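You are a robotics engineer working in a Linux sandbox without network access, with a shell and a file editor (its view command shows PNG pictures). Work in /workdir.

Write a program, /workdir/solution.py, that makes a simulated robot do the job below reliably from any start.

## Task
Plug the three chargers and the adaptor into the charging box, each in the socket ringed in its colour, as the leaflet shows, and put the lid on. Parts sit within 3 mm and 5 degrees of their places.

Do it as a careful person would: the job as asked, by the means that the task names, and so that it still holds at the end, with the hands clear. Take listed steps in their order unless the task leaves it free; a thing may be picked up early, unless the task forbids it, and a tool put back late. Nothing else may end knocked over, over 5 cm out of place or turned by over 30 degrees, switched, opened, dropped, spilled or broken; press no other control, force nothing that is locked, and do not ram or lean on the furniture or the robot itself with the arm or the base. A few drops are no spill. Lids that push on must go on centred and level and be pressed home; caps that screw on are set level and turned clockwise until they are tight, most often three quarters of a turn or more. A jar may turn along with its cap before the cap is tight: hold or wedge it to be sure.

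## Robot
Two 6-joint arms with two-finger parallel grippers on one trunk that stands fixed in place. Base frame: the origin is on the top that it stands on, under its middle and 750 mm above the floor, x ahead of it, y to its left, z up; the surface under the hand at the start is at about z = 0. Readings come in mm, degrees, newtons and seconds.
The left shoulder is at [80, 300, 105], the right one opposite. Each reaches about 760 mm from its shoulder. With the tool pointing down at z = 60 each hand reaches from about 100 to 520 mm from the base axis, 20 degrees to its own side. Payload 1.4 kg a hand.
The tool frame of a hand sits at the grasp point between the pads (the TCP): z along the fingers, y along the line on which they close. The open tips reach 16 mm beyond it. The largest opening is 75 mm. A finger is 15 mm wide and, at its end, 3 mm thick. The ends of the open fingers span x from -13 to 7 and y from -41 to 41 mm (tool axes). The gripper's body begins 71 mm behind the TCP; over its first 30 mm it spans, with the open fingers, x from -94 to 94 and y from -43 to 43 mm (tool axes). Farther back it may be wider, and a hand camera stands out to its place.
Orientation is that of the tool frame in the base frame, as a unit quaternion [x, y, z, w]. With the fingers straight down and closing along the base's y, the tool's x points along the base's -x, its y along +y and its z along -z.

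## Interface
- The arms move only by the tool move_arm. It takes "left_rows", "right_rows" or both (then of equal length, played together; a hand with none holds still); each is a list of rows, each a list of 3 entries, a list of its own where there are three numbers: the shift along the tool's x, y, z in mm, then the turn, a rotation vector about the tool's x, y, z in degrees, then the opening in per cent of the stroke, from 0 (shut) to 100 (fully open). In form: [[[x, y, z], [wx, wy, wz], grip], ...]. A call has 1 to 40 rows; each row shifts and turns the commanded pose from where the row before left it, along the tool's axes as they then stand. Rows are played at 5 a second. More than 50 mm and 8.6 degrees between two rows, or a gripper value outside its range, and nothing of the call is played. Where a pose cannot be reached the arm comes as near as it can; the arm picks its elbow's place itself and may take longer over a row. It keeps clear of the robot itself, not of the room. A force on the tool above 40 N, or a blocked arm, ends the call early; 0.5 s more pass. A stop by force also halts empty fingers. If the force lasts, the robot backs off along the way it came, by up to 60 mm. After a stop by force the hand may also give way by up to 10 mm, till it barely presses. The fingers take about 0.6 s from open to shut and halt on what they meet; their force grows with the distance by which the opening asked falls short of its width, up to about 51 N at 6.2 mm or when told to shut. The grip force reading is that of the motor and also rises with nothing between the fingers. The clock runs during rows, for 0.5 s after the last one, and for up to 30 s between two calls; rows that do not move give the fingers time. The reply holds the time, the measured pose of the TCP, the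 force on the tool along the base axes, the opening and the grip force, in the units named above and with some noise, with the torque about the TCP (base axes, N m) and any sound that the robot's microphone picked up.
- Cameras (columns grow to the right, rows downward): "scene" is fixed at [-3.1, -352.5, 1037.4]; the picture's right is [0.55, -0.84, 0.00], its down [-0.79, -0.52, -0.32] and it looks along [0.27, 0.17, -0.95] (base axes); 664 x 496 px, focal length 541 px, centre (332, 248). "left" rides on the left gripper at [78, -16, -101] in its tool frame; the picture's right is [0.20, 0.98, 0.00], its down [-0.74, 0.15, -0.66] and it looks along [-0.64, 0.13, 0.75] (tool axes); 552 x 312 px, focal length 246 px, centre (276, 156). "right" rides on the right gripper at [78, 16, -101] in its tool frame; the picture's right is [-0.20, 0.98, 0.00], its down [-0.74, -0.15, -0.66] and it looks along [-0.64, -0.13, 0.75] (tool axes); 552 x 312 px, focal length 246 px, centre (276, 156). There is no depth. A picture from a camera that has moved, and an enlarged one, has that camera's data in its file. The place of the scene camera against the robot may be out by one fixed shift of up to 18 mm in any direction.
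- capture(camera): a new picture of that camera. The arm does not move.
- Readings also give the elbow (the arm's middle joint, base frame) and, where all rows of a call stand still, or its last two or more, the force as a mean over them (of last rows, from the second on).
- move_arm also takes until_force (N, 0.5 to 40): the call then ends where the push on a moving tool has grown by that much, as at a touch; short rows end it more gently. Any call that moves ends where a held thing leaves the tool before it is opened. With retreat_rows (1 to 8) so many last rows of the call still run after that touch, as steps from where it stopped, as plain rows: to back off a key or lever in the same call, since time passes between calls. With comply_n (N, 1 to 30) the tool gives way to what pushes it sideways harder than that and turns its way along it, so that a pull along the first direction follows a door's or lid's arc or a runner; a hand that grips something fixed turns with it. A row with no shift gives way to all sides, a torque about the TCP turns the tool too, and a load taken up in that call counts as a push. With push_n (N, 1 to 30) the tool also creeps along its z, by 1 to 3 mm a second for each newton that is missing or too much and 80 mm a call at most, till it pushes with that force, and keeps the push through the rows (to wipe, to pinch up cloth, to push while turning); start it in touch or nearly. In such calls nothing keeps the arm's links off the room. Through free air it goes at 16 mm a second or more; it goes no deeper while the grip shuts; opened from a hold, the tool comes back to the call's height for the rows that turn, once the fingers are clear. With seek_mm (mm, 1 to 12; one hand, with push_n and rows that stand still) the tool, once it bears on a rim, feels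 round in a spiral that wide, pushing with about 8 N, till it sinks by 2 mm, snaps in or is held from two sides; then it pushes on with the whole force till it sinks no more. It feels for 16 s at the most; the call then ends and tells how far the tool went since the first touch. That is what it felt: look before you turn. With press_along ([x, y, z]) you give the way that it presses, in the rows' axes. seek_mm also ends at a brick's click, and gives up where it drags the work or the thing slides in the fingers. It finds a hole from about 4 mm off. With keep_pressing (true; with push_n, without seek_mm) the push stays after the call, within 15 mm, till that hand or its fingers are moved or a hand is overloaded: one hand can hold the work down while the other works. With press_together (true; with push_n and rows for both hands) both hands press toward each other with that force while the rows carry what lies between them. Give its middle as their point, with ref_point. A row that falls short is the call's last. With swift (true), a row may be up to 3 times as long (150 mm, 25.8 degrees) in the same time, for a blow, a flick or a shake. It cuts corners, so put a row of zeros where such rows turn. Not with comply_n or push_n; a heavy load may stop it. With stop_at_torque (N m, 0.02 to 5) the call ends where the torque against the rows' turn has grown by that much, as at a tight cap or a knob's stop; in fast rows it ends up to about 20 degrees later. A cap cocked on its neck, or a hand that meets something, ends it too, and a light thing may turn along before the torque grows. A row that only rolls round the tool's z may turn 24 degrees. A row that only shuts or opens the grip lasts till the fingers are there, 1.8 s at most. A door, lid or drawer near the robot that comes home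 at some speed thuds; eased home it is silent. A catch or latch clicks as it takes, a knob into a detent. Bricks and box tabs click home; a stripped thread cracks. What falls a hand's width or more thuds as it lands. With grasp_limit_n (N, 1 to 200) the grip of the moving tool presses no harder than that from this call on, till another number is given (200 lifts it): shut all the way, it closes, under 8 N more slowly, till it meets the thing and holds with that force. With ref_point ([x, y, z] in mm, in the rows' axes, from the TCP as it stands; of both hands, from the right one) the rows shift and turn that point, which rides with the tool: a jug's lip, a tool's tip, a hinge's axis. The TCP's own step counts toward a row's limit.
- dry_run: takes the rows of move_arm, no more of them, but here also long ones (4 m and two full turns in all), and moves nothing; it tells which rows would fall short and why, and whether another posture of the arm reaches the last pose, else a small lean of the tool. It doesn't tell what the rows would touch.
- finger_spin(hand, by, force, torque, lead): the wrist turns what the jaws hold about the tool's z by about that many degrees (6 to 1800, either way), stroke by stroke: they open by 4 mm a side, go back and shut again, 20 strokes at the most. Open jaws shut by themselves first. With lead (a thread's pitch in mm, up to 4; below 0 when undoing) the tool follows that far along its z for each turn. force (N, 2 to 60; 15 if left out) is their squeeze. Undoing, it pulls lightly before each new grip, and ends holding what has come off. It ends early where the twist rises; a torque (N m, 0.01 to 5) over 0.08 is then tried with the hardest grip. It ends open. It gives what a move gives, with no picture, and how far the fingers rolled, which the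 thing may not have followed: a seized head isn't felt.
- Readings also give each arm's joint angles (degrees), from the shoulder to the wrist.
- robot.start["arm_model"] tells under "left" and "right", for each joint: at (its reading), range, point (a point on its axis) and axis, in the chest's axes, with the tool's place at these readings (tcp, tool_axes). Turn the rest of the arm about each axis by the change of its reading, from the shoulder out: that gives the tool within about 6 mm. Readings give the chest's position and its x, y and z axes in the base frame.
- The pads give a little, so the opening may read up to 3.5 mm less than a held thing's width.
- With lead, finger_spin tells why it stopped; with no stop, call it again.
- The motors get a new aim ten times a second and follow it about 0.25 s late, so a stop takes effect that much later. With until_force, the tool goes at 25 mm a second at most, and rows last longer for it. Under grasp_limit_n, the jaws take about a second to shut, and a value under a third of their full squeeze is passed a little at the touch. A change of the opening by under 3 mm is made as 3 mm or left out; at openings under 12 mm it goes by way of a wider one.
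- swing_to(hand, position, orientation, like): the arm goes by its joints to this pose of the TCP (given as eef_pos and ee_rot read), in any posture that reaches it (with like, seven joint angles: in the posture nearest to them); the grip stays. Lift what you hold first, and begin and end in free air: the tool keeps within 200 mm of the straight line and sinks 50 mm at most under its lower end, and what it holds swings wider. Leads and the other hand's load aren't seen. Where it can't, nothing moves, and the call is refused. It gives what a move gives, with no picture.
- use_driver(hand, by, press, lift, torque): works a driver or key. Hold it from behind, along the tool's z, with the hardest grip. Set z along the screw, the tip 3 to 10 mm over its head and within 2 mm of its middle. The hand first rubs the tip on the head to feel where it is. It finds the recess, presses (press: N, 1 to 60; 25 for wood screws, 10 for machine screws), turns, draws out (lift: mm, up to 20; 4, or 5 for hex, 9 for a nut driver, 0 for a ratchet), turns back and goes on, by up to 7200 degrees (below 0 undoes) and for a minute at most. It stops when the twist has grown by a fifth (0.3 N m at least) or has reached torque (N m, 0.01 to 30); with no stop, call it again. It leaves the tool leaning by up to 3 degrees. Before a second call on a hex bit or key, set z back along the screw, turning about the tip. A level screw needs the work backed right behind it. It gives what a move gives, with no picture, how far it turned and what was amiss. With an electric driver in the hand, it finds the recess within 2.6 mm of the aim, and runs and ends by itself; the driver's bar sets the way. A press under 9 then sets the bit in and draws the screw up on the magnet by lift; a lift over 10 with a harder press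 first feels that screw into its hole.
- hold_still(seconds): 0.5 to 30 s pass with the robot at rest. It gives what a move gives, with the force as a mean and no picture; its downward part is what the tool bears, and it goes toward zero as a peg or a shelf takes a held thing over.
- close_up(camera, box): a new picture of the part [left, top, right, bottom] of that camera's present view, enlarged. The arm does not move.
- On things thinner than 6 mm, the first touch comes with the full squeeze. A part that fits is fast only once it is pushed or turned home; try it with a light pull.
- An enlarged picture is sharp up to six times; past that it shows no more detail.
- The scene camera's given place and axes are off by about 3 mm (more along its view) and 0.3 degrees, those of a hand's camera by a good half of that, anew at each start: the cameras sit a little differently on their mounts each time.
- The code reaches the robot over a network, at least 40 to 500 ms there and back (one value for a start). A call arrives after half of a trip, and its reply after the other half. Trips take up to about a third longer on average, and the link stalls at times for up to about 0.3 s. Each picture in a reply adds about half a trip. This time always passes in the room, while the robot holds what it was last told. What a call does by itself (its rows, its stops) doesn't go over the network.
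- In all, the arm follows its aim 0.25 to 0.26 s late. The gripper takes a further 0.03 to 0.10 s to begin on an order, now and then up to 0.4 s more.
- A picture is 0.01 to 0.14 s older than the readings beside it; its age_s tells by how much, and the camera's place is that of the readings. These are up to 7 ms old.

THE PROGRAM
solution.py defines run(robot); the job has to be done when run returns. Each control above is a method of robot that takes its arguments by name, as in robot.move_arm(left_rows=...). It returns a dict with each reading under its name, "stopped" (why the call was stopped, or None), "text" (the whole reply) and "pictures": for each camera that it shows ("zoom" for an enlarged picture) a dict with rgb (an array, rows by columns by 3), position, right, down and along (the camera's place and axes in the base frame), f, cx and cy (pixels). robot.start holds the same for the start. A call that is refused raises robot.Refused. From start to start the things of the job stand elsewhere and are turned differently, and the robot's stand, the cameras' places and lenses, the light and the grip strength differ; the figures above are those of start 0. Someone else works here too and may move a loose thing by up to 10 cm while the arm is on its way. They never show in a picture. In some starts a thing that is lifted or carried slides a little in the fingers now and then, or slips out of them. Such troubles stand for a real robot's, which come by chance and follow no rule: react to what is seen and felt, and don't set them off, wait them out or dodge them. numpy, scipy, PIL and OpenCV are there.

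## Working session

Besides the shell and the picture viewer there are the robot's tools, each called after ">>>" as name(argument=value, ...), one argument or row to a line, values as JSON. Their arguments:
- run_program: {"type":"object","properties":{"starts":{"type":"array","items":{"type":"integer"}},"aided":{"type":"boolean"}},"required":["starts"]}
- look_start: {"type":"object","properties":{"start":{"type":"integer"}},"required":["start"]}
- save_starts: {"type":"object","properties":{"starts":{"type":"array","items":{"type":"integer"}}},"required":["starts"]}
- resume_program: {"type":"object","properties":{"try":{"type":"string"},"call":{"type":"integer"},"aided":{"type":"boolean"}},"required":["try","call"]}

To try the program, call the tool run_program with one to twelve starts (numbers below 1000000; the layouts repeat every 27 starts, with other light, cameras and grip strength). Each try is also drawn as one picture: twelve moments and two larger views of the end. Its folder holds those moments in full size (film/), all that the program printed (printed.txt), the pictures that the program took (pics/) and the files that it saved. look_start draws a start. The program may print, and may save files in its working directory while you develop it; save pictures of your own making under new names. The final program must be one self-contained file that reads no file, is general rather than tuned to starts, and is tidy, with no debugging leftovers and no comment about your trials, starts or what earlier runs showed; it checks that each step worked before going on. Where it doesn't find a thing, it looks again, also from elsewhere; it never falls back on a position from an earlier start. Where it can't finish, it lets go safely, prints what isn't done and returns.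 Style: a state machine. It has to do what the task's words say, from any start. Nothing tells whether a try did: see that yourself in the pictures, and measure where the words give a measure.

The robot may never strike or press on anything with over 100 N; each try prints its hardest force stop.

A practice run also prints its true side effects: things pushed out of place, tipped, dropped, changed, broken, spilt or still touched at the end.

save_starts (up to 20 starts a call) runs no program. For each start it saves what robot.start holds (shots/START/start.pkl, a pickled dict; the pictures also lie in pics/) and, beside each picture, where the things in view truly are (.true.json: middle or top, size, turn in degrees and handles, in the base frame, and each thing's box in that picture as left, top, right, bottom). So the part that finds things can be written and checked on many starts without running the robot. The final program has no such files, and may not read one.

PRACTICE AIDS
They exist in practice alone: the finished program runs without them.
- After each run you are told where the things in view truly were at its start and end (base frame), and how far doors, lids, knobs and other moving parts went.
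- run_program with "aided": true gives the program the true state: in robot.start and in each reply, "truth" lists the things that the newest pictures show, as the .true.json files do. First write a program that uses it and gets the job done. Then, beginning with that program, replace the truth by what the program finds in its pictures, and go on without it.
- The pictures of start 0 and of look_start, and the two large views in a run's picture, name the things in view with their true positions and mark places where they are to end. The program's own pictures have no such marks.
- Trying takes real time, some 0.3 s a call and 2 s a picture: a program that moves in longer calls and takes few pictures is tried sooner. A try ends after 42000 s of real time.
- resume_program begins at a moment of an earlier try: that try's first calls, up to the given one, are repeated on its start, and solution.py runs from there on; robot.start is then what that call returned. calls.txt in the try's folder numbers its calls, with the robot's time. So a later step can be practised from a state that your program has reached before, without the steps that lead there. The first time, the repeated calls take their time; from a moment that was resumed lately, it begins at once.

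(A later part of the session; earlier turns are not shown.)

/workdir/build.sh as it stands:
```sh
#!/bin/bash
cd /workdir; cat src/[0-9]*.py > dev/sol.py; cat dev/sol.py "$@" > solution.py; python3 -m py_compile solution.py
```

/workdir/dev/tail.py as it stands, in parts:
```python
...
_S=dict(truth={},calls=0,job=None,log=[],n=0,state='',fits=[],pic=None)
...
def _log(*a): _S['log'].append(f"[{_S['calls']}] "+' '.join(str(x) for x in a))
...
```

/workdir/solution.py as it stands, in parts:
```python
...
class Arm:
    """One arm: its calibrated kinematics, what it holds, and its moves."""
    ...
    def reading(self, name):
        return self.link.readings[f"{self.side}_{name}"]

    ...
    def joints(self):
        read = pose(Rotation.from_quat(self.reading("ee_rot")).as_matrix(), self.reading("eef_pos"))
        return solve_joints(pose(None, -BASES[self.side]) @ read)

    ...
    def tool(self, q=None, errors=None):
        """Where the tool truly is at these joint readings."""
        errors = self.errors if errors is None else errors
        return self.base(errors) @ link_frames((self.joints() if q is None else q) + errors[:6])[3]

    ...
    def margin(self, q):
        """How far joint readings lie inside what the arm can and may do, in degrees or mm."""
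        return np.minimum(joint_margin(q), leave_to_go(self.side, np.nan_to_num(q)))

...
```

View /workdir/view/h457b.png

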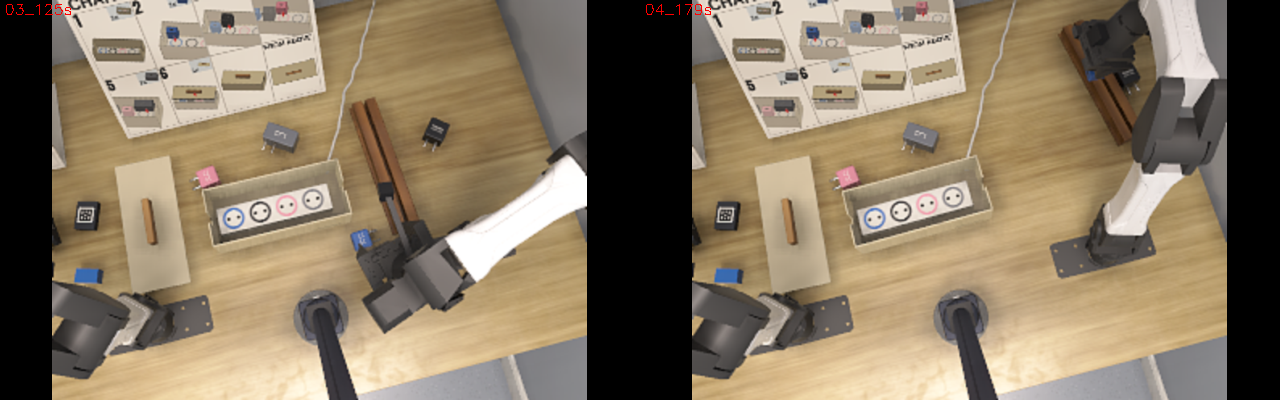

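View /workdir/view/h457c.png

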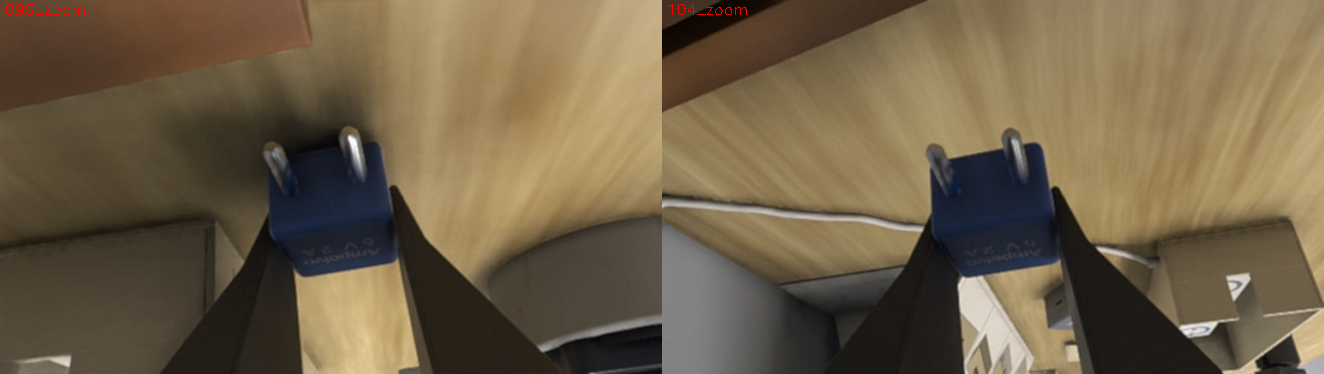

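```bash
cd /workdir; cat dev/tail.py; cat src/40_arm.py
```

```text
# ======================================================= dev hooks
import pickle as _pk, time as _time, traceback as _tb, functools as _ft, os as _os
np.set_printoptions(precision=1,suppress=True,linewidth=200)
_NAMES={'blue':'blue charger','black':'black charger','pink':'pink charger','grey':'grey adaptor','box':'charging box','holder':'charger holder','lid':'charging box lid'}
_S=dict(truth={},calls=0,job=None,log=[],n=0,state='',fits=[],pic=None)
def _true(thing):
    t=_S['truth'].get(_NAMES.get(thing.name))
    if t is None: return None
    if isinstance(thing,Plug): return np.array(t['centre'])
    return np.array(t['centre'])*[1,1,0]
def _mid(thing,P): return carry(P,(thing.middle[0],0,(thing.size[2]-19)/2)) if isinstance(thing,Plug) else P[:3,3]
def _log(*a): _S['log'].append(f"[{_S['calls']}] "+' '.join(str(x) for x in a))
class _Robot:
    def __init__(s,r): s.r=r; s.start=r.start; s.Refused=r.Refused; s.note(r.start)
    def note(s,rep):
        for t in rep.get('truth') or []: _S['truth'][t['name']]=t
    def __getattr__(s,n):
        def f(**k):
            rep=getattr(s.r,n)(**k); _S['calls']+=1; s.note(rep)
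            if n=='move_arm':
                o={a:b for a,b in k.items() if 'rows' not in a}; side='left' if 'left_rows' in k else 'right'
                txt=[l for l in rep['text'].split('\n') if not l.startswith(('left','right','chest','clock','stops so far'))]
                if rep['stopped'] or o or txt or abs(rep[side+'_wrist_force'][2])>9: _log('   move',o,np.array(rep[side+'_wrist_force']),np.array(rep[side+'_ft_torque'])*10,txt)
            if n=='dry_run' and 'short' in rep['text']: _log('   dry',rep['text'][:150])
            return rep
        return f
def _draw(f,tag):
    v=f.view; im=v.rgb.clip(0,255).astype(np.uint8); im=cv2.resize(im,None,fx=1.5,fy=1.5,interpolation=cv2.INTER_CUBIC)
    for p,w in zip((f.sketch.pixels+.5)*1.5-.5,f.sketch.weights): cv2.circle(im,tuple((p*16).clip(-1e6,1e6).astype(int).tolist()),15,(0,255,0) if w>.5 else (255,255,0),-1,cv2.LINE_AA,4)
    cv2.imwrite(f'f{_S["calls"]:03d}_{tag}.jpg',im[:,:,::-1],[1,88])
def _ev(f):
    k=f.sketch; P=f.pose[None]; w,st=k.strength(P,0,slice(None)); x=''
    if isinstance(f.thing,Plug): n,ps=f.pins(); x=f' ha{k.likeness(P,[k.halo])[0]:.2f} pin{n:.0f}/{ps:.2f}'
    return f'm{f.merit:.2f} sh{w[0]/k.whole:.2f} st{st[0]:.2f} li{k.likeness(P,k.patches)[0]:.2f}'+x
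def _report(f,tag):
    if f is None: _log(' ',tag,'none'); return
    if getattr(f,'told',0): return
    f.told=1; t=_true(f.thing); e='' if t is None else _mid(f.thing,f.pose)-t; o=offset(f.start,f.pose)
    _log(' ',tag,f.thing.name,_ev(f),'moved',o[:3],np.degrees(o[3:]),'err',e,*(['true',_S['truth'][_NAMES[f.thing.name]]['centre'],_S['truth'][_NAMES[f.thing.name]].get('tilt')] if f.held and t is not None else []))
    _draw(f,f'{tag}_{f.thing.name}')
    v=f.view; _S['fits'].append(dict(call=_S['calls'],tag=tag,name=f.thing.name,pic=v.picture,cam=v.pose,wood=v.wood0,fingers=v.fingers,balls=v.balls0,start=f.start,doubt=f.doubt.parts,others=[(b.half,b.radius,b.frame) for b in f.others],held=f.held,pose=f.pose,truth=_S['truth'].get(_NAMES.get(f.thing.name))))
_vi=View.__init__
def _vinit(s,picture,camera,wood,fingers=(),balls=()):
    _vi(s,picture,camera,wood,fingers,balls); s.picture={k:picture[k] for k in('rgb','f','cx','cy')}; s.wood0=wood; s.balls0=balls
View.__init__=_vinit
_depth=[0]
def _wrap(cls,name,after):
    old=getattr(cls,name)
    @_ft.wraps(old)
    def new(s,*a,**k):
        _depth[0]+=1
        try: r=old(s,*a,**k)
        finally: _depth[0]-=1
        after(s,r,*a); return r
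    setattr(cls,name,new)
_wrap(Eyes,'identify',lambda s,r,*a:_report(r,'identify'))
_wrap(Fit,'polish',lambda s,r,*a:_depth[0]==0 and _report(r,'held' if r.held else 'fit'))
def _settled(s,r,goal,*a):
    o=offset(s.tool(),goal); _log('   settle',o[:3],np.degrees(o[3:]))
_old_settle=Arm.settle
def _settle(s,goal,*a,**k):
    c=_S['calls']; _old_settle(s,goal,*a,**k); o=offset(s.tool(),goal); _log('   settle',_S['calls']-c,o[:3],np.degrees(o[3:]))
Arm.settle=_settle
_old_cal=Arm.calibrate
def _cal(s,c):
    before=offset(s.tool(),c@inverse(s.mount())); _old_cal(s,c); _log('   cal',np.degrees(s.joints()).round(),'pre',before[:3],np.degrees(before[3:]))
    if len(s.sightings)==6: _log('   errors',np.degrees(s.errors[:6]),s.errors[6:9],np.degrees(s.errors[9:12]),s.errors[12:],'res',np.array([gap(s.tool(q)@s.mount(),c) for q,c in s.sightings]).T.tolist().__repr__()[:0],np.array([gap(s.tool(q)@s.mount(),c) for q,c in s.sightings]).max(0))
Arm.calibrate=_cal
_olm=Job.lid_miss
def _lm(s,w):
    r=_olm(s,w); _log('   lid_miss',np.r_[r[0],r[1],r[2]],_S['truth']['charging box lid']['centre'],_S['truth']['charging box']['centre']); return r
Job.lid_miss=_lm
_oov=Job.overlook
def _ov(s,thing,where,*a):
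    r=_oov(s,thing,where,*a); T=_S['truth']
    if r is None: _log('   OVERLOOK',thing.name,'none')
    elif thing.name=='lid' and T:
        true=np.array(T['charging box lid']['centre'])-T['charging box']['centre']-(0,0,53); _log('   OVERLOOK lid seen',(r-where)[:3,3],'true',true,'err',(r-where)[:3,3]-true)
    else: _log('   OVERLOOK',thing.name,(r-where)[:3,3])
    return r
Job.overlook=_ov
def _tilt(T): return round(math.degrees(math.atan2(T[2,0],-T[2,2])))
_print=print
def print(*a,**k): _log(*a); _print(*a,**k) if str(a[0])[0]!=' ' else None
import io as _io, zlib as _z, base64 as _b64
_SNAP=None
class _P(_pk.Pickler):
    def persistent_id(s,o):
        if isinstance(o,_Robot): return 'robot'
        if isinstance(o,type) and o.__module__==Job.__module__: return o.__name__
def _snap(job,n):
    b=_io.BytesIO(); _P(b).dump((job,n,_S['calls'],_S['truth'])); open(f'snap_{_S["calls"]:03d}_{n}.bin','wb').write(_z.compress(b.getvalue()))
def _unsnap(data,robot):
    class U(_pk.Unpickler):
        def persistent_load(s,i): return robot if i=='robot' else globals()[i]
    return U(_io.BytesIO(_z.decompress(data))).load()
def run(robot):
    t0=_time.time(); robot=_Robot(robot)
    if _SNAP:
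        job,n,_S['calls'],_S['truth']=_unsnap(_b64.b64decode(_SNAP),robot); state=getattr(job,n)
        upgrade(job)
        if '_patch' in globals(): state=_patch(job) or state
    else: job=Job(robot); state=job.begin
    _S['job']=job
    try:
        while state:
            n=state.__name__; x=''
            if n=='take': x=f'{job.part.name} {job.arm.side} w{job.grasp.width} tilt {_tilt(job.part.pose@job.grasp.frame)} q{np.degrees(job.arm.solve(job.part.pose@job.grasp.frame)).round()}'
            if n in('set_down','insert','cover'): x=f'{job.station.kind} {job.station.pose[:3,3].round()} tilt {_tilt(job.hand_for(job.station.pose))} q{np.degrees(job.arm.solve(job.hand_for(job.station.pose))).round()}'
            _snap(job,n); _log('==',n,x,f"t={job.link.readings['clock']:.0f} real={_time.time()-t0:.0f}")
            try: state=state()
            except Setback as setback:
                _log('!! SETBACK',setback); _print('setback',n,setback,end='; '); state=job.recover(setback)
    except Exception: _log(_tb.format_exc()); _print(_tb.format_exc()[-300:])
    finally:
        open('log.txt','w').write('\n'.join(_S['log'])+'\n'); _pk.dump(_S['fits'],open('fits.pkl','wb'))
# ---------------------------------------------------------------- moving an arm

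class Arm:
    """One arm: its calibrated kinematics, what it holds, and its moves."""

    # Doubt about the joints' zeros, the base's place and lean, and the camera's place.
    DOUBT = np.r_[np.radians([2.0] * 6), 10, 10, 4, np.radians([0.4, 0.4, 0.05]), 1.2, 1.2, 1.2]

    def __init__(self, link, side):
        self.link, self.side = link, side
        self.errors, self.sightings = np.zeros(len(self.DOUBT)), []
        self.opening = STROKE
        self.held = None
        self.as_taken = self.gripped = self.in_hand = None  # its pose at first, after its last slide, as last seen
        self.home = self.upright(50 if side == "left" else -20)
        self.aimed = self.joints()  # the command, as joint readings

    @staticmethod
    def upright(yaw):
        """Joint readings with the hand drawn in, high over the table."""
        return np.radians([yaw, -10, 8, 85, 0, 0])

    def reading(self, name):
        return self.link.readings[f"{self.side}_{name}"]

    def width(self):
        return float(self.reading("width"))

    def joints(self):
        read = pose(Rotation.from_quat(self.reading("ee_rot")).as_matrix(), self.reading("eef_pos"))
        return solve_joints(pose(None, -BASES[self.side]) @ read)

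    def base(self, errors=None):
        return nudged(pose(None, BASES[self.side]), (self.errors if errors is None else errors)[6:12])

    def mount(self, errors=None):
        return pose(None, (self.errors if errors is None else errors)[12:]) @ camera_mount(self.side)

    def tool(self, q=None, errors=None):
        """Where the tool truly is at these joint readings."""
        errors = self.errors if errors is None else errors
        return self.base(errors) @ link_frames((self.joints() if q is None else q) + errors[:6])[3]

    def solve(self, tool):
        return solve_joints(inverse(self.base()) @ tool) - self.errors[:6]

    def forget(self):
        self.errors, self.sightings = np.zeros(len(self.DOUBT)), []

    def calibrate(self, camera):
        """Refit the arm's errors, given where its camera truly is now."""
        self.sightings.append((self.joints(), camera))
        q = np.array([joints for joints, _ in self.sightings])
        seen = np.array([where for _, where in self.sightings])

        def misfit(scaled):
            errors = scaled * self.DOUBT
            tools, true = self.tool(q, errors), seen @ inverse(self.mount(errors))
            turns = Rotation.from_matrix(true[:, :3, :3] @ np.swapaxes(tools[:, :3, :3], 1, 2))
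            misses = np.c_[(true - tools)[:, :3, 3] / 1.0, np.degrees(turns.as_rotvec()) / 0.3]
            return np.r_[(misses / (1 + misses ** 2 / 9) ** 0.25).ravel(), scaled]

        self.errors = least_squares(misfit, self.errors / self.DOUBT).x * self.DOUBT

    def balls(self, q, opening):
        """Centres (n, m, 3) and radii (m) of the balls of hand and links, from the fingers to the shoulder."""
        *links, tool = [self.base() @ frame for frame in link_frames(np.atleast_2d(q) + self.errors[:6])]
        parts = [(tool, hand_balls(self.side, opening))] + list(zip(links[::-1], LINK_BALLS[::-1]))
        return (np.concatenate([carry(frame, balls[:, :3]) for frame, balls in parts], 1),
                np.concatenate([balls[:, 3] for _, balls in parts]))

    def load(self):
        """Points on what the hand holds, in the tool's frame, or None."""
        return None if self.held is None else carry(self.in_hand, self.held.surface())

    def may_have_slid(self, where):
        """Whether the held thing can have got to a pose: it slides out of the fingers, not into them."""
        across, _, along = (shift(z=-8) @ inverse(self.tool()) @ where @ inverse(self.as_taken) @ shift(z=8))[:3, 3]
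        return along > 0.3 * abs(across) - 8

    def grip_value(self):
        return float(np.clip(100 * self.opening / STROKE, 0, 100))

    def rows(self, path):
        """A path of joint readings as steps of the tool from the present command."""
        tools = link_frames(np.vstack([self.aimed, path]))[3]
        steps = inverse(tools[:-1]) @ tools[1:]
        turns = np.degrees(Rotation.from_matrix(steps[:, :3, :3]).as_rotvec())
        return [[step[:3, 3].round(3).tolist(), twist.round(3).tolist(), self.grip_value()]
                for step, twist in zip(steps, turns)]

    def play(self, path, **options):
        """Command a path of joint readings, one row each; returns why it stopped early, or None."""
        rows = self.rows(path)
        for first in range(0, len(rows), 40):
            stopped = self.link.move(self.side, rows[first:first + 40], **options)
            self.aimed = self.joints() if stopped else path[:first + 40][-1]
            if stopped:
                return stopped
        return None

    def go(self, path):
        """Move through free air along a path that begins where the arm is."""
        stopped = self.play(np.vstack([in_rows([self.aimed, self.joints()])[:-1], path]))
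        self.aimed = self.joints()
        if stopped:
            raise (Setback if "left the tool" in stopped else Blocked)(f"the {self.side} arm was {stopped}")

    def set_opening(self, opening):
        self.opening = min(opening, STROKE)
        self.play([self.aimed] * 3)

    def line(self, goal, pace=20.0, **options):
        """Move the command straight on by as much as the tool lacks of a pose, by pace mm a row."""
        distance, angle = gap(self.tool(), goal)
        count = math.ceil(max(distance / pace, angle / 6, 1))
        start, step = self.tool(self.aimed), offset(self.tool(), goal)
        path = self.solve(np.array([nudged(start, step * k / count) for k in range(1, count + 1)]))
        if joint_margin(path[-1]) < -4 or np.isnan(path).any():
            raise Setback(f"the {self.side} arm cannot reach its aim")
        stopped = self.play(np.vstack([path, path[-1]]), **options)
        if gap(self.tool(self.aimed), self.tool())[0] > 16 and np.linalg.norm(self.reading("wrist_force")) < 4:
            self.aimed = self.joints()  # the robot has cut the command short
        return stopped

    def settle(self, goal, within=1.0, tries=4, pace=20.0):
        """Move to a pose and make up for the joints' friction, which is worst in height."""
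        for _ in range(tries):
            miss = offset(self.tool(), goal)
            if np.linalg.norm(miss * (1, 1, 0.4, 40, 40, 60)) < within:
                break
            stopped = self.line(goal, pace)
            if stopped:
                raise Setback(f"the {self.side} arm was stopped: {stopped}")
        if gap(self.tool(), goal)[0] > 9:
            raise Setback(f"the {self.side} arm stays short of its aim")

    def sink(self, goal):
        """Go down to a pose; returns whether the tool got near it without meeting anything."""
        for _ in range(2):
            if self.line(goal, 5, until_force=14):
                return False
            if self.tool()[2, 3] < goal[2, 3] + 11:
                return True
            if self.push() > 5:
                return False
        return False

    def margin(self, q):
        """How far joint readings lie inside what the arm can and may do, in degrees or mm."""
        return np.minimum(joint_margin(q), leave_to_go(self.side, np.nan_to_num(q)))

    def headroom(self, tool, most, least):
        """How far, between these heights, the tool can rise straight from a pose."""
        heights = np.linspace(most, min(most, least), 10)
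        fine = self.margin(self.solve(np.array([shift(z=height) @ tool for height in heights]))) > 0.5
        return heights[fine.argmax() if fine.any() else -1]

    def allows(self, goals):
        """Ask the robot to which of these joint readings it would go."""
        lead_in = np.linspace(self.aimed, goals[0], 7)[1:-1]
        return self.link.in_reach(self.side, self.rows(np.vstack([lead_in, goals])))[len(lead_in):]

    def steer(self, q, rows):
        """Move the command evenly to joint readings, whether or not the tool can follow."""
        rows = max(rows, len(in_rows([self.aimed, q])))
        return self.play(np.vstack([np.linspace(self.aimed, q, rows + 1)[1:], q, q]))

    def relax(self):
        """Take back what was commanded beyond where the tool has got to."""
        self.steer(self.joints(), 2)

    def push(self):
        """The force with which the tool bears down."""
        return float(self.reading("wrist_force")[2])


class Link:
    """The calls to the robot, its newest readings, and what it has heard."""

    def __init__(self, robot):
        self.robot, self.sounds = robot, ""
        self.readings = {name: value for name, value in robot.start.items() if name != "pictures"}

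    def move(self, side, rows, **options):
        try:
            reply = self.robot.move_arm(**{f"{side}_rows": rows}, **options)
        except self.robot.Refused as refusal:
            raise Setback(f"a move was refused: {refusal}") from None
        self.readings.update(reply)
        self.sounds += "".join(line for line in reply["text"].splitlines() if line.startswith("heard"))
        return reply["stopped"]

    def in_reach(self, side, rows):
        """For each row, whether the robot would get there."""
        try:
            short = re.search(r"short: row ([\d, ]+)", self.robot.dry_run(**{f"{side}_rows": rows})["text"])
        except self.robot.Refused as refusal:
            raise Setback(f"a dry run was refused: {refusal}") from None
        numbers = re.findall(r"\d+", short[1]) if short else []
        return np.array([str(k + 1) not in numbers for k in range(len(rows))])

    def picture(self, camera, box=None):
        if box is None:
            return self.robot.capture(camera=camera)["pictures"][camera]
        return self.robot.close_up(camera=camera, box=box)["pictures"]["zoom"]
```

```bash
cd /workdir; cat src/60_planning.py
```

```text
# ---------------------------------------------------------------- free space

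# The arms' feet and shoulders, and the scene camera's pole.
FIXTURES = make_feet().blocks + [Post(pose(None, base), 48, 140) for base in BASES.values()] + [
    Post(np.eye(4), 51, 55), Post(np.eye(4), 35, 105), Block((-300, -24, 0), (20, 24, 900))]
CLUTTER = 35.0  # the height of things that are no part of the job


class World:
    """What is known of the table, and how much room an arm has over it."""

    def __init__(self, arms):
        self.arms = arms
        self.box, self.holder, self.lid = make_box(), make_holder(), make_lid()
        self.plugs = make_plugs()
        self.table = TableMap()
        self.chance = np.random.default_rng(0)
        self.shunned = []  # arms, poses of their tools that have not worked, and what these cost from now on

    def things(self, without=()):
        return [thing for thing in [self.box, self.holder, self.lid] + self.plugs
                if thing.pose is not None and thing not in without
                and all(thing is not arm.held for arm in self.arms.values())]

    def solids(self, without=()):
        blocks = [block for thing in self.things(without) for block in thing.solids()]
        if self.box.pose is not None:
            cord = self.box.pose @ standing(55, -108, -30)
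            blocks += [Block((0, -12, 0), (length, 12, height), frame=cord) for length, height in ((45, 20), (300, 6))]
        return blocks + FIXTURES

    def over_box(self, point):
        return self.box.pose is not None and bool((np.abs(carry(inverse(self.box.pose), point)[:2]) < (50, 125)).all())

    def covered(self):
        """Whether the lid lies on the box."""
        return self.lid.pose is not None and self.lid.pose[2, 3] > BOX_HEIGHT / 2

    def floors(self, plug, point):
        """The heights at which a plug may lie near a point: once it has been lost, also on top of things."""
        heights = {0.0}
        for thing in self.things(self.plugs) if plug.last_pose is not None else ():
            for block in thing.blocks:
                top = block.corners()[:, 2].max()
                if min(top, *block.half[:2]) > 8 and block.at(thing.pose).distance(np.r_[point[:2], top]) < 22:
                    heights.add(top)
        return heights

    def astray(self, thing, place):
        """How far a place lies from the box, the holder and where a thing was last."""
        poses = [where for where in (self.box.pose, self.holder.pose, thing.last_pose) if where is not None]
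        return min((np.linalg.norm(where[:2, 3] - place) for where in poses), default=0.0)

    def in_holder(self, thing):
        return isinstance(thing, Plug) and thing.face() == "bottom" and not self.over_box(thing.centre())

    def seats(self, thing):
        """The poses in which a plug or the lid may end."""
        if thing is self.lid:
            return [self.box.pose @ standing(0, 0, yaw, BOX_HEIGHT - LID_LIP) for yaw in (90, -90)]
        yaws = (90, -90) if thing.symmetric else (90,)
        return [self.box.pose @ standing(0, SOCKETS[thing.name], yaw, STRIP_TOP) for yaw in yaws]

    def socket_under(self, thing):
        """The seat of a plug whose pins already stand in their holes, or None."""
        for seat in self.seats(thing) if isinstance(thing, Plug) else ():
            step = offset(seat, thing.pose)
            if np.linalg.norm(step[:2]) < 5 and step[2] < PIN_LENGTH - 3 and gap(seat, thing.pose)[1] < 10:
                return seat
        return None

    def plugged_in(self, plug, seat):
        """From now on the plug is part of the box."""
        self.box.blocks.append(plug.blocks[0].at(seat))
        self.plugs.remove(plug)

    def distance(self, points, radii, solids):
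        """Room (n) that rows of balls (n, m, 3) have from the solids, the leaflet and the walls."""
        room = (self.table.room(points) - radii).min(1)
        low, high = (points - radii[:, None]).min(1), (points + radii[:, None]).max(1)
        for block in solids:
            corners = block.corners()
            near = ((low < corners.max(0) + 40) & (high > corners.min(0) - 40)).all(1)
            if near.any():
                room[near] = np.minimum(room[near], (block.distance(points[near]) - radii).min(1))
        return np.minimum(room, 40.0)

    def room_for(self, thing, where, without=()):
        """Room that a thing would have in a pose."""
        points = carry(where, thing.surface())[None]
        return self.distance(points, np.zeros(points.shape[1]), self.solids([thing, *without]))[0]

    def room(self, arm, q, opening, without=(), load=None):
        """Room from the things and height over the table at each of the joint readings q."""
        points, radii = arm.balls(q, opening)
        points, radii = points[:, :-SHOULDER_BALLS], radii[:-SHOULDER_BALLS]
        room = leave_to_go(arm.side, np.atleast_2d(q))
        if load is not None:
            points = np.concatenate([points, carry(arm.tool(np.atleast_2d(q)), load)], 1)
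            radii = np.r_[radii, np.zeros(len(load))]
        for other in self.arms.values():
            if other is not arm:
                centres, sizes = other.balls(other.home, STROKE)
                for centre, size in zip(centres[0, sizes > 20], sizes[sizes > 20]):
                    apart = np.linalg.norm(points[:, radii > 15] - centre, axis=-1)
                    room = np.minimum(room, (apart - radii[radii > 15] - size - 25).min(1))
        room = np.minimum(room, self.distance(points, radii, self.solids(without)))
        return room, (points[..., 2] - radii).min(1)


def raised(world, arm, q, height):
    """Joint readings that lift the tool straight up; it leans and drifts only where it must."""
    ways = np.array(sorted(itertools.product((0, 4, 9, 15), (0, -8, 8), np.arange(-6, 12, 1.5)), key=np.linalg.norm))
    path = [q]
    while (tool := arm.tool(path[-1]))[2, 3] < height - 1:
        outward, rise = spin(2, path[-1][0])[:3, :3], min(15, height - tool[2, 3])
        steps = [np.r_[outward @ (out, aside, rise), outward @ (0, -math.radians(lean), 0)]
                 for out, aside, lean in ways]
        options = arm.solve(np.array([nudged(tool, step) for step in steps]))
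        fine = arm.margin(options) >= min(2.5, arm.margin(path[-1]))
        options = options[fine]
        if len(options) and not fine[0]:
            room = world.room(arm, np.vstack([path[-1], options]), arm.width(), load=arm.load())[0]
            options = options[room[1:] > min(room[0] - 1, 6)]
        if not len(options):
            break
        path.append(options[0])
    return path


def route(world, arm, goal, wanted=20.0):
    """Rows to the joint readings `goal` along the lowest path with room to spare."""
    start, load, opening = arm.joints(), arm.load(), arm.width()

    def drawn_in(q, posture):
        return np.r_[q[0], np.radians(posture), q[4:]]

    def candidates():
        yield [start, goal]
        climbs = [np.array(raised(world, arm, q, 240)) for q in (start, goal)]
        ends = [[list(climb[:1 + (arm.tool(climb)[:, 2, 3] < height - 7).sum()]) for climb in climbs]
                for height in (85, 115, 145, 185, 240)]
        for posture, (up, down) in itertools.product((None, (0, 8, 62), (-15, 10, 55), (-35, 25, 50)), ends):
            yield up + ([drawn_in(q, posture) for q in (up[-1], down[-1])] if posture else []) + down[::-1]
        for up, down in ends * 60:
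            via = up[-1] + world.chance.uniform(-0.2, 1.2, 6) * (down[-1] - up[-1]) + world.chance.normal(0, 0.2, 6)
            if best_spare < -7 and joint_margin(via) > 3:
                yield up + [via] + down[::-1]

    best, best_spare = None, -np.inf
    for corners in candidates():
        rows = in_rows(corners)
        fine = np.vstack([start, rows])
        fine = np.vstack([np.linspace(a, b, 4)[:-1] for a, b in zip(fine[:-1], fine[1:])])
        room = np.array(world.room(arm, fine, opening, load=load)) - [[0], [CLUTTER]]
        hand = carry(arm.tool(fine), [(0, 0, 0), (-96, 0, -75), (88, 0, -112)])[..., :2]
        near_ends = np.minimum(*[room[:, [end]] - 1.5 + 0.15 * np.linalg.norm(hand - hand[end], axis=-1).max(1)
                                 for end in (0, -1)])
        spare = (room - np.minimum(near_ends, wanted)).min()
        if spare >= 0:
            return rows
        if spare > best_spare and (room >= np.minimum(near_ends, 3)).all():
            best, best_spare = rows, spare
    if best is None:
        raise Setback(f"no free way for the {arm.side} arm")
    return best


def viewpoints(world, arm, targets, distances, clutter=CLUTTER):
    """Joint readings from which the arm's camera sees the targets over its fingers, and their costs."""
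    point, mount = targets.mean(0), arm.mount()
    ray = mount[:3, :3] @ unit((0, -0.3, 1))
    tools = np.array([pose(None, point) @ turn("z", yaw) @ turn("y", 180 + tilt) @ pose(None, -mount[:3, 3] - far * ray)
                      for yaw in range(0, 360, 15) for tilt in range(-30, 41, 10) for far in distances])
    q = arm.solve(tools)
    tools, q = tools[joint_margin(q) > 3], q[joint_margin(q) > 3]
    if not len(q):
        return q, np.zeros(0)
    room, height = world.room(arm, q, arm.width(), load=arm.load())
    room = np.minimum(room, height - clutter)
    eyes = (tools @ mount)[:, :3, 3]
    slant = np.degrees(np.arccos(unit(eyes - point)[:, 2]))
    blocks = world.solids()
    hidden = [np.any([block.hides(eye, targets, 0.5) for block in blocks], 0).mean() for eye in eyes]
    costs = (slant / 40) ** 2 + 4 * np.array(hidden) + 15 / np.maximum(room, 1)
    safe = room > (15 if arm.sightings else 35)
    return q[safe], costs[safe]


# ---------------------------------------------------------------- grasps and regrasps

class Grasp:
    """The tool's pose in a thing's frame, with the width that the fingers close on.

    A grasp with slack is a makeshift, often askew to the faces, and needs that much more width.
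    """

    def __init__(self, frame, width, cost=0.0, slack=0.0):
        self.frame, self.width, self.cost, self.slack = frame, width, cost, slack

    def opening(self, spare):
        return min(STROKE, self.width + self.slack + 2 * spare)

    def squared(self, frame):
        """What becomes of a nearby tool pose when the fingers close and centre the thing."""
        closing = self.frame[:3, 1]
        along = unit(frame[:3, 2] - closing * (frame[:3, 2] @ closing))
        place = frame[:3, 3] + closing * ((self.frame[:3, 3] - frame[:3, 3]) @ closing)
        return pose(np.c_[np.cross(closing, along), closing, along], place)


def plug_grasps(plug, cramped):
    """Grasps across a plug's width or depth, from all round; where it is cramped, also by its edge."""
    grasps = []
    for axis, sign, angle in itertools.product((0, 1), (1, -1), range(-178, 180, 4)):
        closing, sideways = sign * np.eye(3)[axis], np.eye(3)[1 - axis]
        along = math.sin(math.radians(angle)) * sideways - math.cos(math.radians(angle)) * np.eye(3)[2]
        across = np.cross(closing, along)
        middle = plug.middle if axis == 0 else plug.middle * (0.5, 1, 1)
        inside = plug.size / 2 - 5.0 - 6.5 * np.abs(across)
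        places = [(10, 0, 0.0)] + [(3, 0, 0.2), (-1, 0, 0.6)] * (abs(angle) < 32)
        places += [(0, 0, 1.0), (2, -8, 1.5), (2, 8, 1.5)] * cramped
        for depth, aside, cost in places:
            tip = middle + np.clip(depth * along + aside * across, -inside, inside)
            frame = pose(np.c_[across, closing, along], tip - FINGER_TIP * along)
            grasps.append(Grasp(frame, plug.size[axis], cost))
    return grasps


def skewed(grasps):
    """Grasps that lean or turn off the faces: good only for moving a plug out of a tight place."""
    return [Grasp(grasp.frame @ shift(z=8) @ turn("x", lean) @ turn("z", yaw) @ shift(z=-8), grasp.width,
                  grasp.cost + 2, slack=(abs(lean) + abs(yaw)) / 3)
            for grasp in grasps for lean in (-20, -10, 0, 10, 20) for yaw in (-16, 0, 16) if lean or yaw]


def lengthwise(plug):
    """Grasps from a plug's top to its face beside the pins: good only for moving it out of a narrow gap."""
    grasps = []
    for sign, side, tilt in itertools.product((1, -1), (1, -1), np.radians(range(-36, 37, 4))):
        closing, along = np.array([0, 0, sign]), np.array([math.sin(tilt), -side * math.cos(tilt), 0])
        tip = plug.middle + (0, side * (4.5 + 6.5 * abs(along[0])), 0)
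        frame = pose(np.c_[np.cross(closing, along), closing, along], tip - FINGER_TIP * along)
        grasps.append(Grasp(frame, plug.size[2], 2.0, slack=1.0))
    return grasps


def top_presses(plug):
    """Poses of the shut fingers on a plug's top, over its pins."""
    return [Grasp(shift(z=plug.size[2]) @ turn("z", yaw) @ turn("y", 180 + tilt) @ shift(z=-FINGER_TIP), 0.0)
            for yaw in range(0, 360, 15) for tilt in range(-24, 25, 4)]


def lid_grasps():
    """Grasps across the middle of the lid's handle."""
    tip = shift(z=LID_TOP + 6)
    return [Grasp(tip @ turn("z", yaw) @ turn("y", 180 + tilt) @ shift(z=-FINGER_TIP), HANDLE_WIDTH)
            for yaw in (0, 180) for tilt in range(-36, 37, 4)]


class Station:
    """A pose in which a thing can rest: on the table, in the holder, in its socket or on the box's rim."""

    # The tool's tilt there, above 0 with the camera up; "top" is a plug in its socket, pressed from above.
    TILTS = {"table": (-63, 52), "holder": (-63, 52), "socket": (-31, 3), "top": (-25, 25), "rim": (-37, 37)}
    PUSHES = {"socket": 42.0, "top": 42.0, "rim": 28.0}  # N, as commanded

    def __init__(self, kind, where, cost=0.0):
        self.kind, self.pose, self.cost = kind, where, cost
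        self.final = kind in self.PUSHES


def grasp_costs(world, arm, thing, stations, grasps, leeway=0.0, lowest=1.5):
    """How awkward each grasp is at each station; infinite where it cannot be made.

    Leeway (mm and degrees) is taken off the margins that are kept to the things and the joints' limits.
    The hand stays higher than `lowest` over the table.
    """
    frames = np.array([grasp.frame for grasp in grasps])
    costs = np.full((len(stations), len(grasps)), np.inf)
    widths = np.array([grasp.opening(0) for grasp in grasps])
    square = np.array([not grasp.slack for grasp in grasps])
    batches = itertools.groupby(range(len(stations)), lambda i: (stations[i].kind, i * len(grasps) // 20000))
    for (kind, _), batch in batches:
        rows = np.array(list(batch))
        tools = np.array([stations[i].pose for i in rows])[:, None] @ frames
        tilt = np.degrees(np.arctan2(tools[..., 2, 0], -tools[..., 2, 2]))
        low, high = Station.TILTS[kind]
        level = np.abs(tools[..., 2, 1]) < 0.45
        i, j = np.nonzero(level & (tilt > low) & (tilt < high) & (square | (kind == "table")))
        if not len(i):
            continue
        tools, tilt = tools[i, j], tilt[i, j]
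        q = arm.solve(tools)
        above = arm.solve(shift(z=20 if kind == "rim" else 35) @ tools)
        margin = np.minimum(joint_margin(q), arm.margin(above)) + leeway / 2
        for width in np.unique(widths):
            k = np.flatnonzero((margin > 3) & (widths[j] == width))
            if not len(k):
                continue
            opening = min(STROKE, width + (5 if kind == "socket" else 9))
            room, height = world.room(arm, q[k], opening, without=[thing])
            room = room + leeway
            cost = 1 + 3 / np.maximum(room, 0.1) + 2 / (margin[k] - 2) + 1 / np.maximum(height + 1.5 - lowest, 0.1)
            if kind in Station.PUSHES:
                pressed = q[k] + Station.PUSHES[kind] * push_lead(q[k], (0, 0, 20))
                cost += np.clip((4 - arm.margin(pressed)) / 4, 0, 6)
            if kind == "socket":
                pins_abreast = np.abs(frames[j[k], 0, 1]) > 0.7
                pins_hidden = frames[j[k], 0, 0] * thing.middle[0] > 8
                cost += np.where(pins_abreast, ((tilt[k] + 14) / 14) ** 2, 1 + ((tilt[k] + 22) / 14) ** 2) + pins_hidden
            else:
                cost += (tilt[k] / (25 if kind in Station.PUSHES else 70)) ** 2
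            for shunned_arm, tool, penalty in world.shunned:
                near = np.linalg.norm((tools[k] - tool)[:, :3] * (90, 90, 90, 1), axis=(1, 2)) < 22
                cost += np.where(near & (shunned_arm is arm), penalty, 0)
            costs[rows[i[k]], j[k]] = np.where((room > 1.0) & (height > lowest), cost, np.inf)
    return costs + [grasp.cost for grasp in grasps] + [[station.cost] for station in stations]


class Regrasps:
    """The cheapest chain of grasps and stations that brings a plug or the lid to its seat."""

    # By way of the table, leeway, with skewed grasps, and the cost from which on that is called for.
    EFFORTS = ((False, 0.0, False, 0), (True, 0.0, False, 11), (True, 3.0, False, 19),
               (True, 1.5, True, 30), (True, 5.0, False, np.inf))

    def __init__(self, world, thing, with_table, leeway, askew):
        self.world, self.thing, self.arms, self.leeway = world, thing, list(world.arms.values()), leeway
        if thing is world.lid:
            self.grasps = lid_grasps()
            self.stations = [Station("rim", seat) for seat in world.seats(thing)]
        else:
            self.grasps = plug_grasps(thing, leeway > 0)
            self.stations = [Station("socket", seat) for seat in world.seats(thing)] + self.holder_stations()
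            if askew:
                options, here = skewed(self.grasps[::3]) + lengthwise(thing), [Station("table", thing.pose)]
                costs = np.min([self.costs_for(arm, here, options)[0] for arm in self.arms], 0)
                self.grasps += [options[k] for k in np.argsort(costs)[:80]]
        self.stations += self.table_stations() if with_table else []
        self.costs = np.hstack([self.costs_for(arm, self.stations, self.grasps) for arm in self.arms])
        self.remaining = np.array([0 if station.final else np.inf for station in self.stations])
        for _ in range(4):
            self.onward = (self.costs + self.remaining[:, None]).min(0)
            self.remaining = np.minimum(self.remaining, (self.costs + self.onward).min(1))

    def costs_for(self, arm, stations, grasps):
        return grasp_costs(self.world, arm, self.thing, stations, grasps, self.leeway)

    def holder_stations(self):
        holder, stations = self.world.holder, []
        if holder.pose is None:
            return []
        for x, yaw in itertools.product(range(-105, 106, 15), (0, 180)):
            where = holder.pose @ standing(x, 0, yaw, RAIL_TOP) @ shift(-self.thing.middle[0])
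            if self.world.room_for(self.thing, where, [holder]) > 12:
                stations.append(Station("holder", where, abs(x) / 600))
        return stations

    def table_stations(self):
        """Free places on bare wood, near the way that the thing has to go."""
        world, thing = self.world, self.thing
        spots = world.table.bare_spots(60 if thing is world.lid else 40)
        flat = np.c_[spots, np.full(len(spots), 15.0)][:, None]
        spots = spots[world.distance(flat, np.array([45.0]), world.solids([thing])) > 12]
        toward = world.box if thing is world.lid or world.holder.pose is None else world.holder
        detour = sum(np.linalg.norm(spots - end.pose[:2, 3], axis=1) for end in (thing, toward))
        chosen = []
        for k in np.argsort(detour):
            if len(chosen) < 16 and all(np.linalg.norm(spots[k] - spots[c]) > 65 for c in chosen):
                chosen.append(k)
        if thing is world.lid:
            rests = [standing(0, 0, yaw) for yaw in range(0, 360, 30)]
        else:
            faces = {"top": ("top", "back", "front"), "bottom": ("back", "front")}.get(thing.face(), (thing.face(),))
            rests = [thing.resting(face, 0, 0, yaw) for face in faces for yaw in range(0, 360, 30)]
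        stations = [Station("table", shift(*spots[k]) @ rest, 0.5 + detour[k] / 1000) for k in chosen for rest in rests]
        if thing is world.lid:
            stations = [station for station in stations if world.room_for(thing, station.pose) > 15
                        and world.table.is_bare(carry(station.pose, thing.surface()))]
            stations += [Station("table", thing.first_pose), Station("table", thing.first_pose @ turn("z", 180))]
        return stations

    def first_grasp(self, favourite=None, bias=0.0):
        """Cost, arm and grasp with which to take the thing from where it is."""
        here = [Station("table", self.thing.pose)]
        total = self.onward + np.hstack([self.costs_for(arm, here, self.grasps)[0] + bias * (arm is not favourite)
                                         for arm in self.arms])
        best = int(total.argmin())
        return total[best], self.arms[best // len(self.grasps)], self.grasps[best % len(self.grasps)]

    def next_station(self, arm, grasp, may_end=True):
        """Cost and station to which the arm best takes the thing that it holds with this grasp."""
        costs = grasp_costs(self.world, arm, self.thing, self.stations, [grasp], self.leeway, lowest=-6.0)
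        total = costs[:, 0] + self.remaining
        total[[station.final and not may_end for station in self.stations]] = np.inf
        best = int(total.argmin())
        return total[best], self.stations[best]
```

```bash
cd /workdir
cat > dev/short.py <<'EOF'


_oplay=Arm.play
def _play(s,path,**k):
    r=_oplay(s,path,**k); T=_S['truth']
    _log('   play',len(path),'aim',np.degrees(path[-1]),s.tool(path[-1])[:3,3],'is',np.degrees(s.joints()),s.tool()[:3,3],'m',float(np.round(s.margin(s.joints()[None])[0],1)),'F',np.array(s.reading('wrist_force')),r)
    if s.link.readings['clock']>215: raise KeyboardInterrupt
    return r
Arm.play=_play
_orun=run
def run(robot):
    try: _orun(robot)
    except KeyboardInterrupt: pass
EOF
./build.sh dev/tail.py dev/short.py; wc -l solution.py
```

```text
2492 solution.py
```

>>> run_program(
  starts=[457],
  aided=true,
)

```text
start 457: the program ran to its end; ended at 215 s after 108 calls; force stops 0; side effects: none; picture: runs/082_start457/film.png
truly, at the start (base frame, mm): blue charger middle [125.0, -120.0, 13.0], turned -175.0 degrees; black charger middle [294.0, -309.0, 17.0], turned 51.0 degrees; pink charger middle [316.0, 162.0, 14.0], turned 10.0 degrees; grey adaptor middle [356.0, -1.0, 20.0], turned 56.0 degrees; charging box lid middle [255.0, 279.0, 18.0], turned -1.0 degrees; charging box cord middle [493.0, -198.0, 21.0]; battery cover middle [300.0, 400.0, 8.0], turned -105.0 degrees; charger holder middle [261.0, -197.0, 14.0], turned -87.0 degrees; camera body middle [287.0, 484.0, 18.0], turned -78.0 degrees; leaflet middle [542.0, 90.0, 133.0], turned -89.0 degrees; camera battery middle [180.0, 410.0, 14.0], turned -15.0 degrees; charging box middle [220.0, 30.0, 41.0], turned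 -90.0 degrees; leaflet middle [509.0, 640.0, 133.0], turned -90.0 degrees
truly, at the end (base frame, mm): blue charger middle [336.0, -194.0, 35.0], turned 3.0 degrees; black charger middle [294.0, -309.0, 17.0], turned 51.0 degrees; pink charger middle [316.0, 162.0, 14.0], turned 10.0 degrees; grey adaptor middle [356.0, -1.0, 20.0], turned 56.0 degrees; charging box lid middle [255.0, 279.0, 18.0], turned -1.0 degrees; charger holder middle [261.0, -197.0, 14.0], turned -87.0 degrees; charging box cord middle [493.0, -198.0, 21.0]; camera battery middle [180.0, 410.0, 14.0], turned -15.0 degrees; camera body middle [287.0, 484.0, 18.0], turned -78.0 degrees; battery cover middle [300.0, 400.0, 8.0], turned -105.0 degrees; charging box middle [220.0, 30.0, 41.0], turned -90.0 degrees; charging box plug middle [637.0, -270.0, 160.0], turned -90.0 degrees; leaflet middle [542.0, 90.0, 133.0], turned -89.0 degrees; leaflet middle [509.0, 640.0, 133.0], turned -90.0 degrees; camera bracket middle [306.0, 838.0, 9.0], turned -96.0 degrees
```

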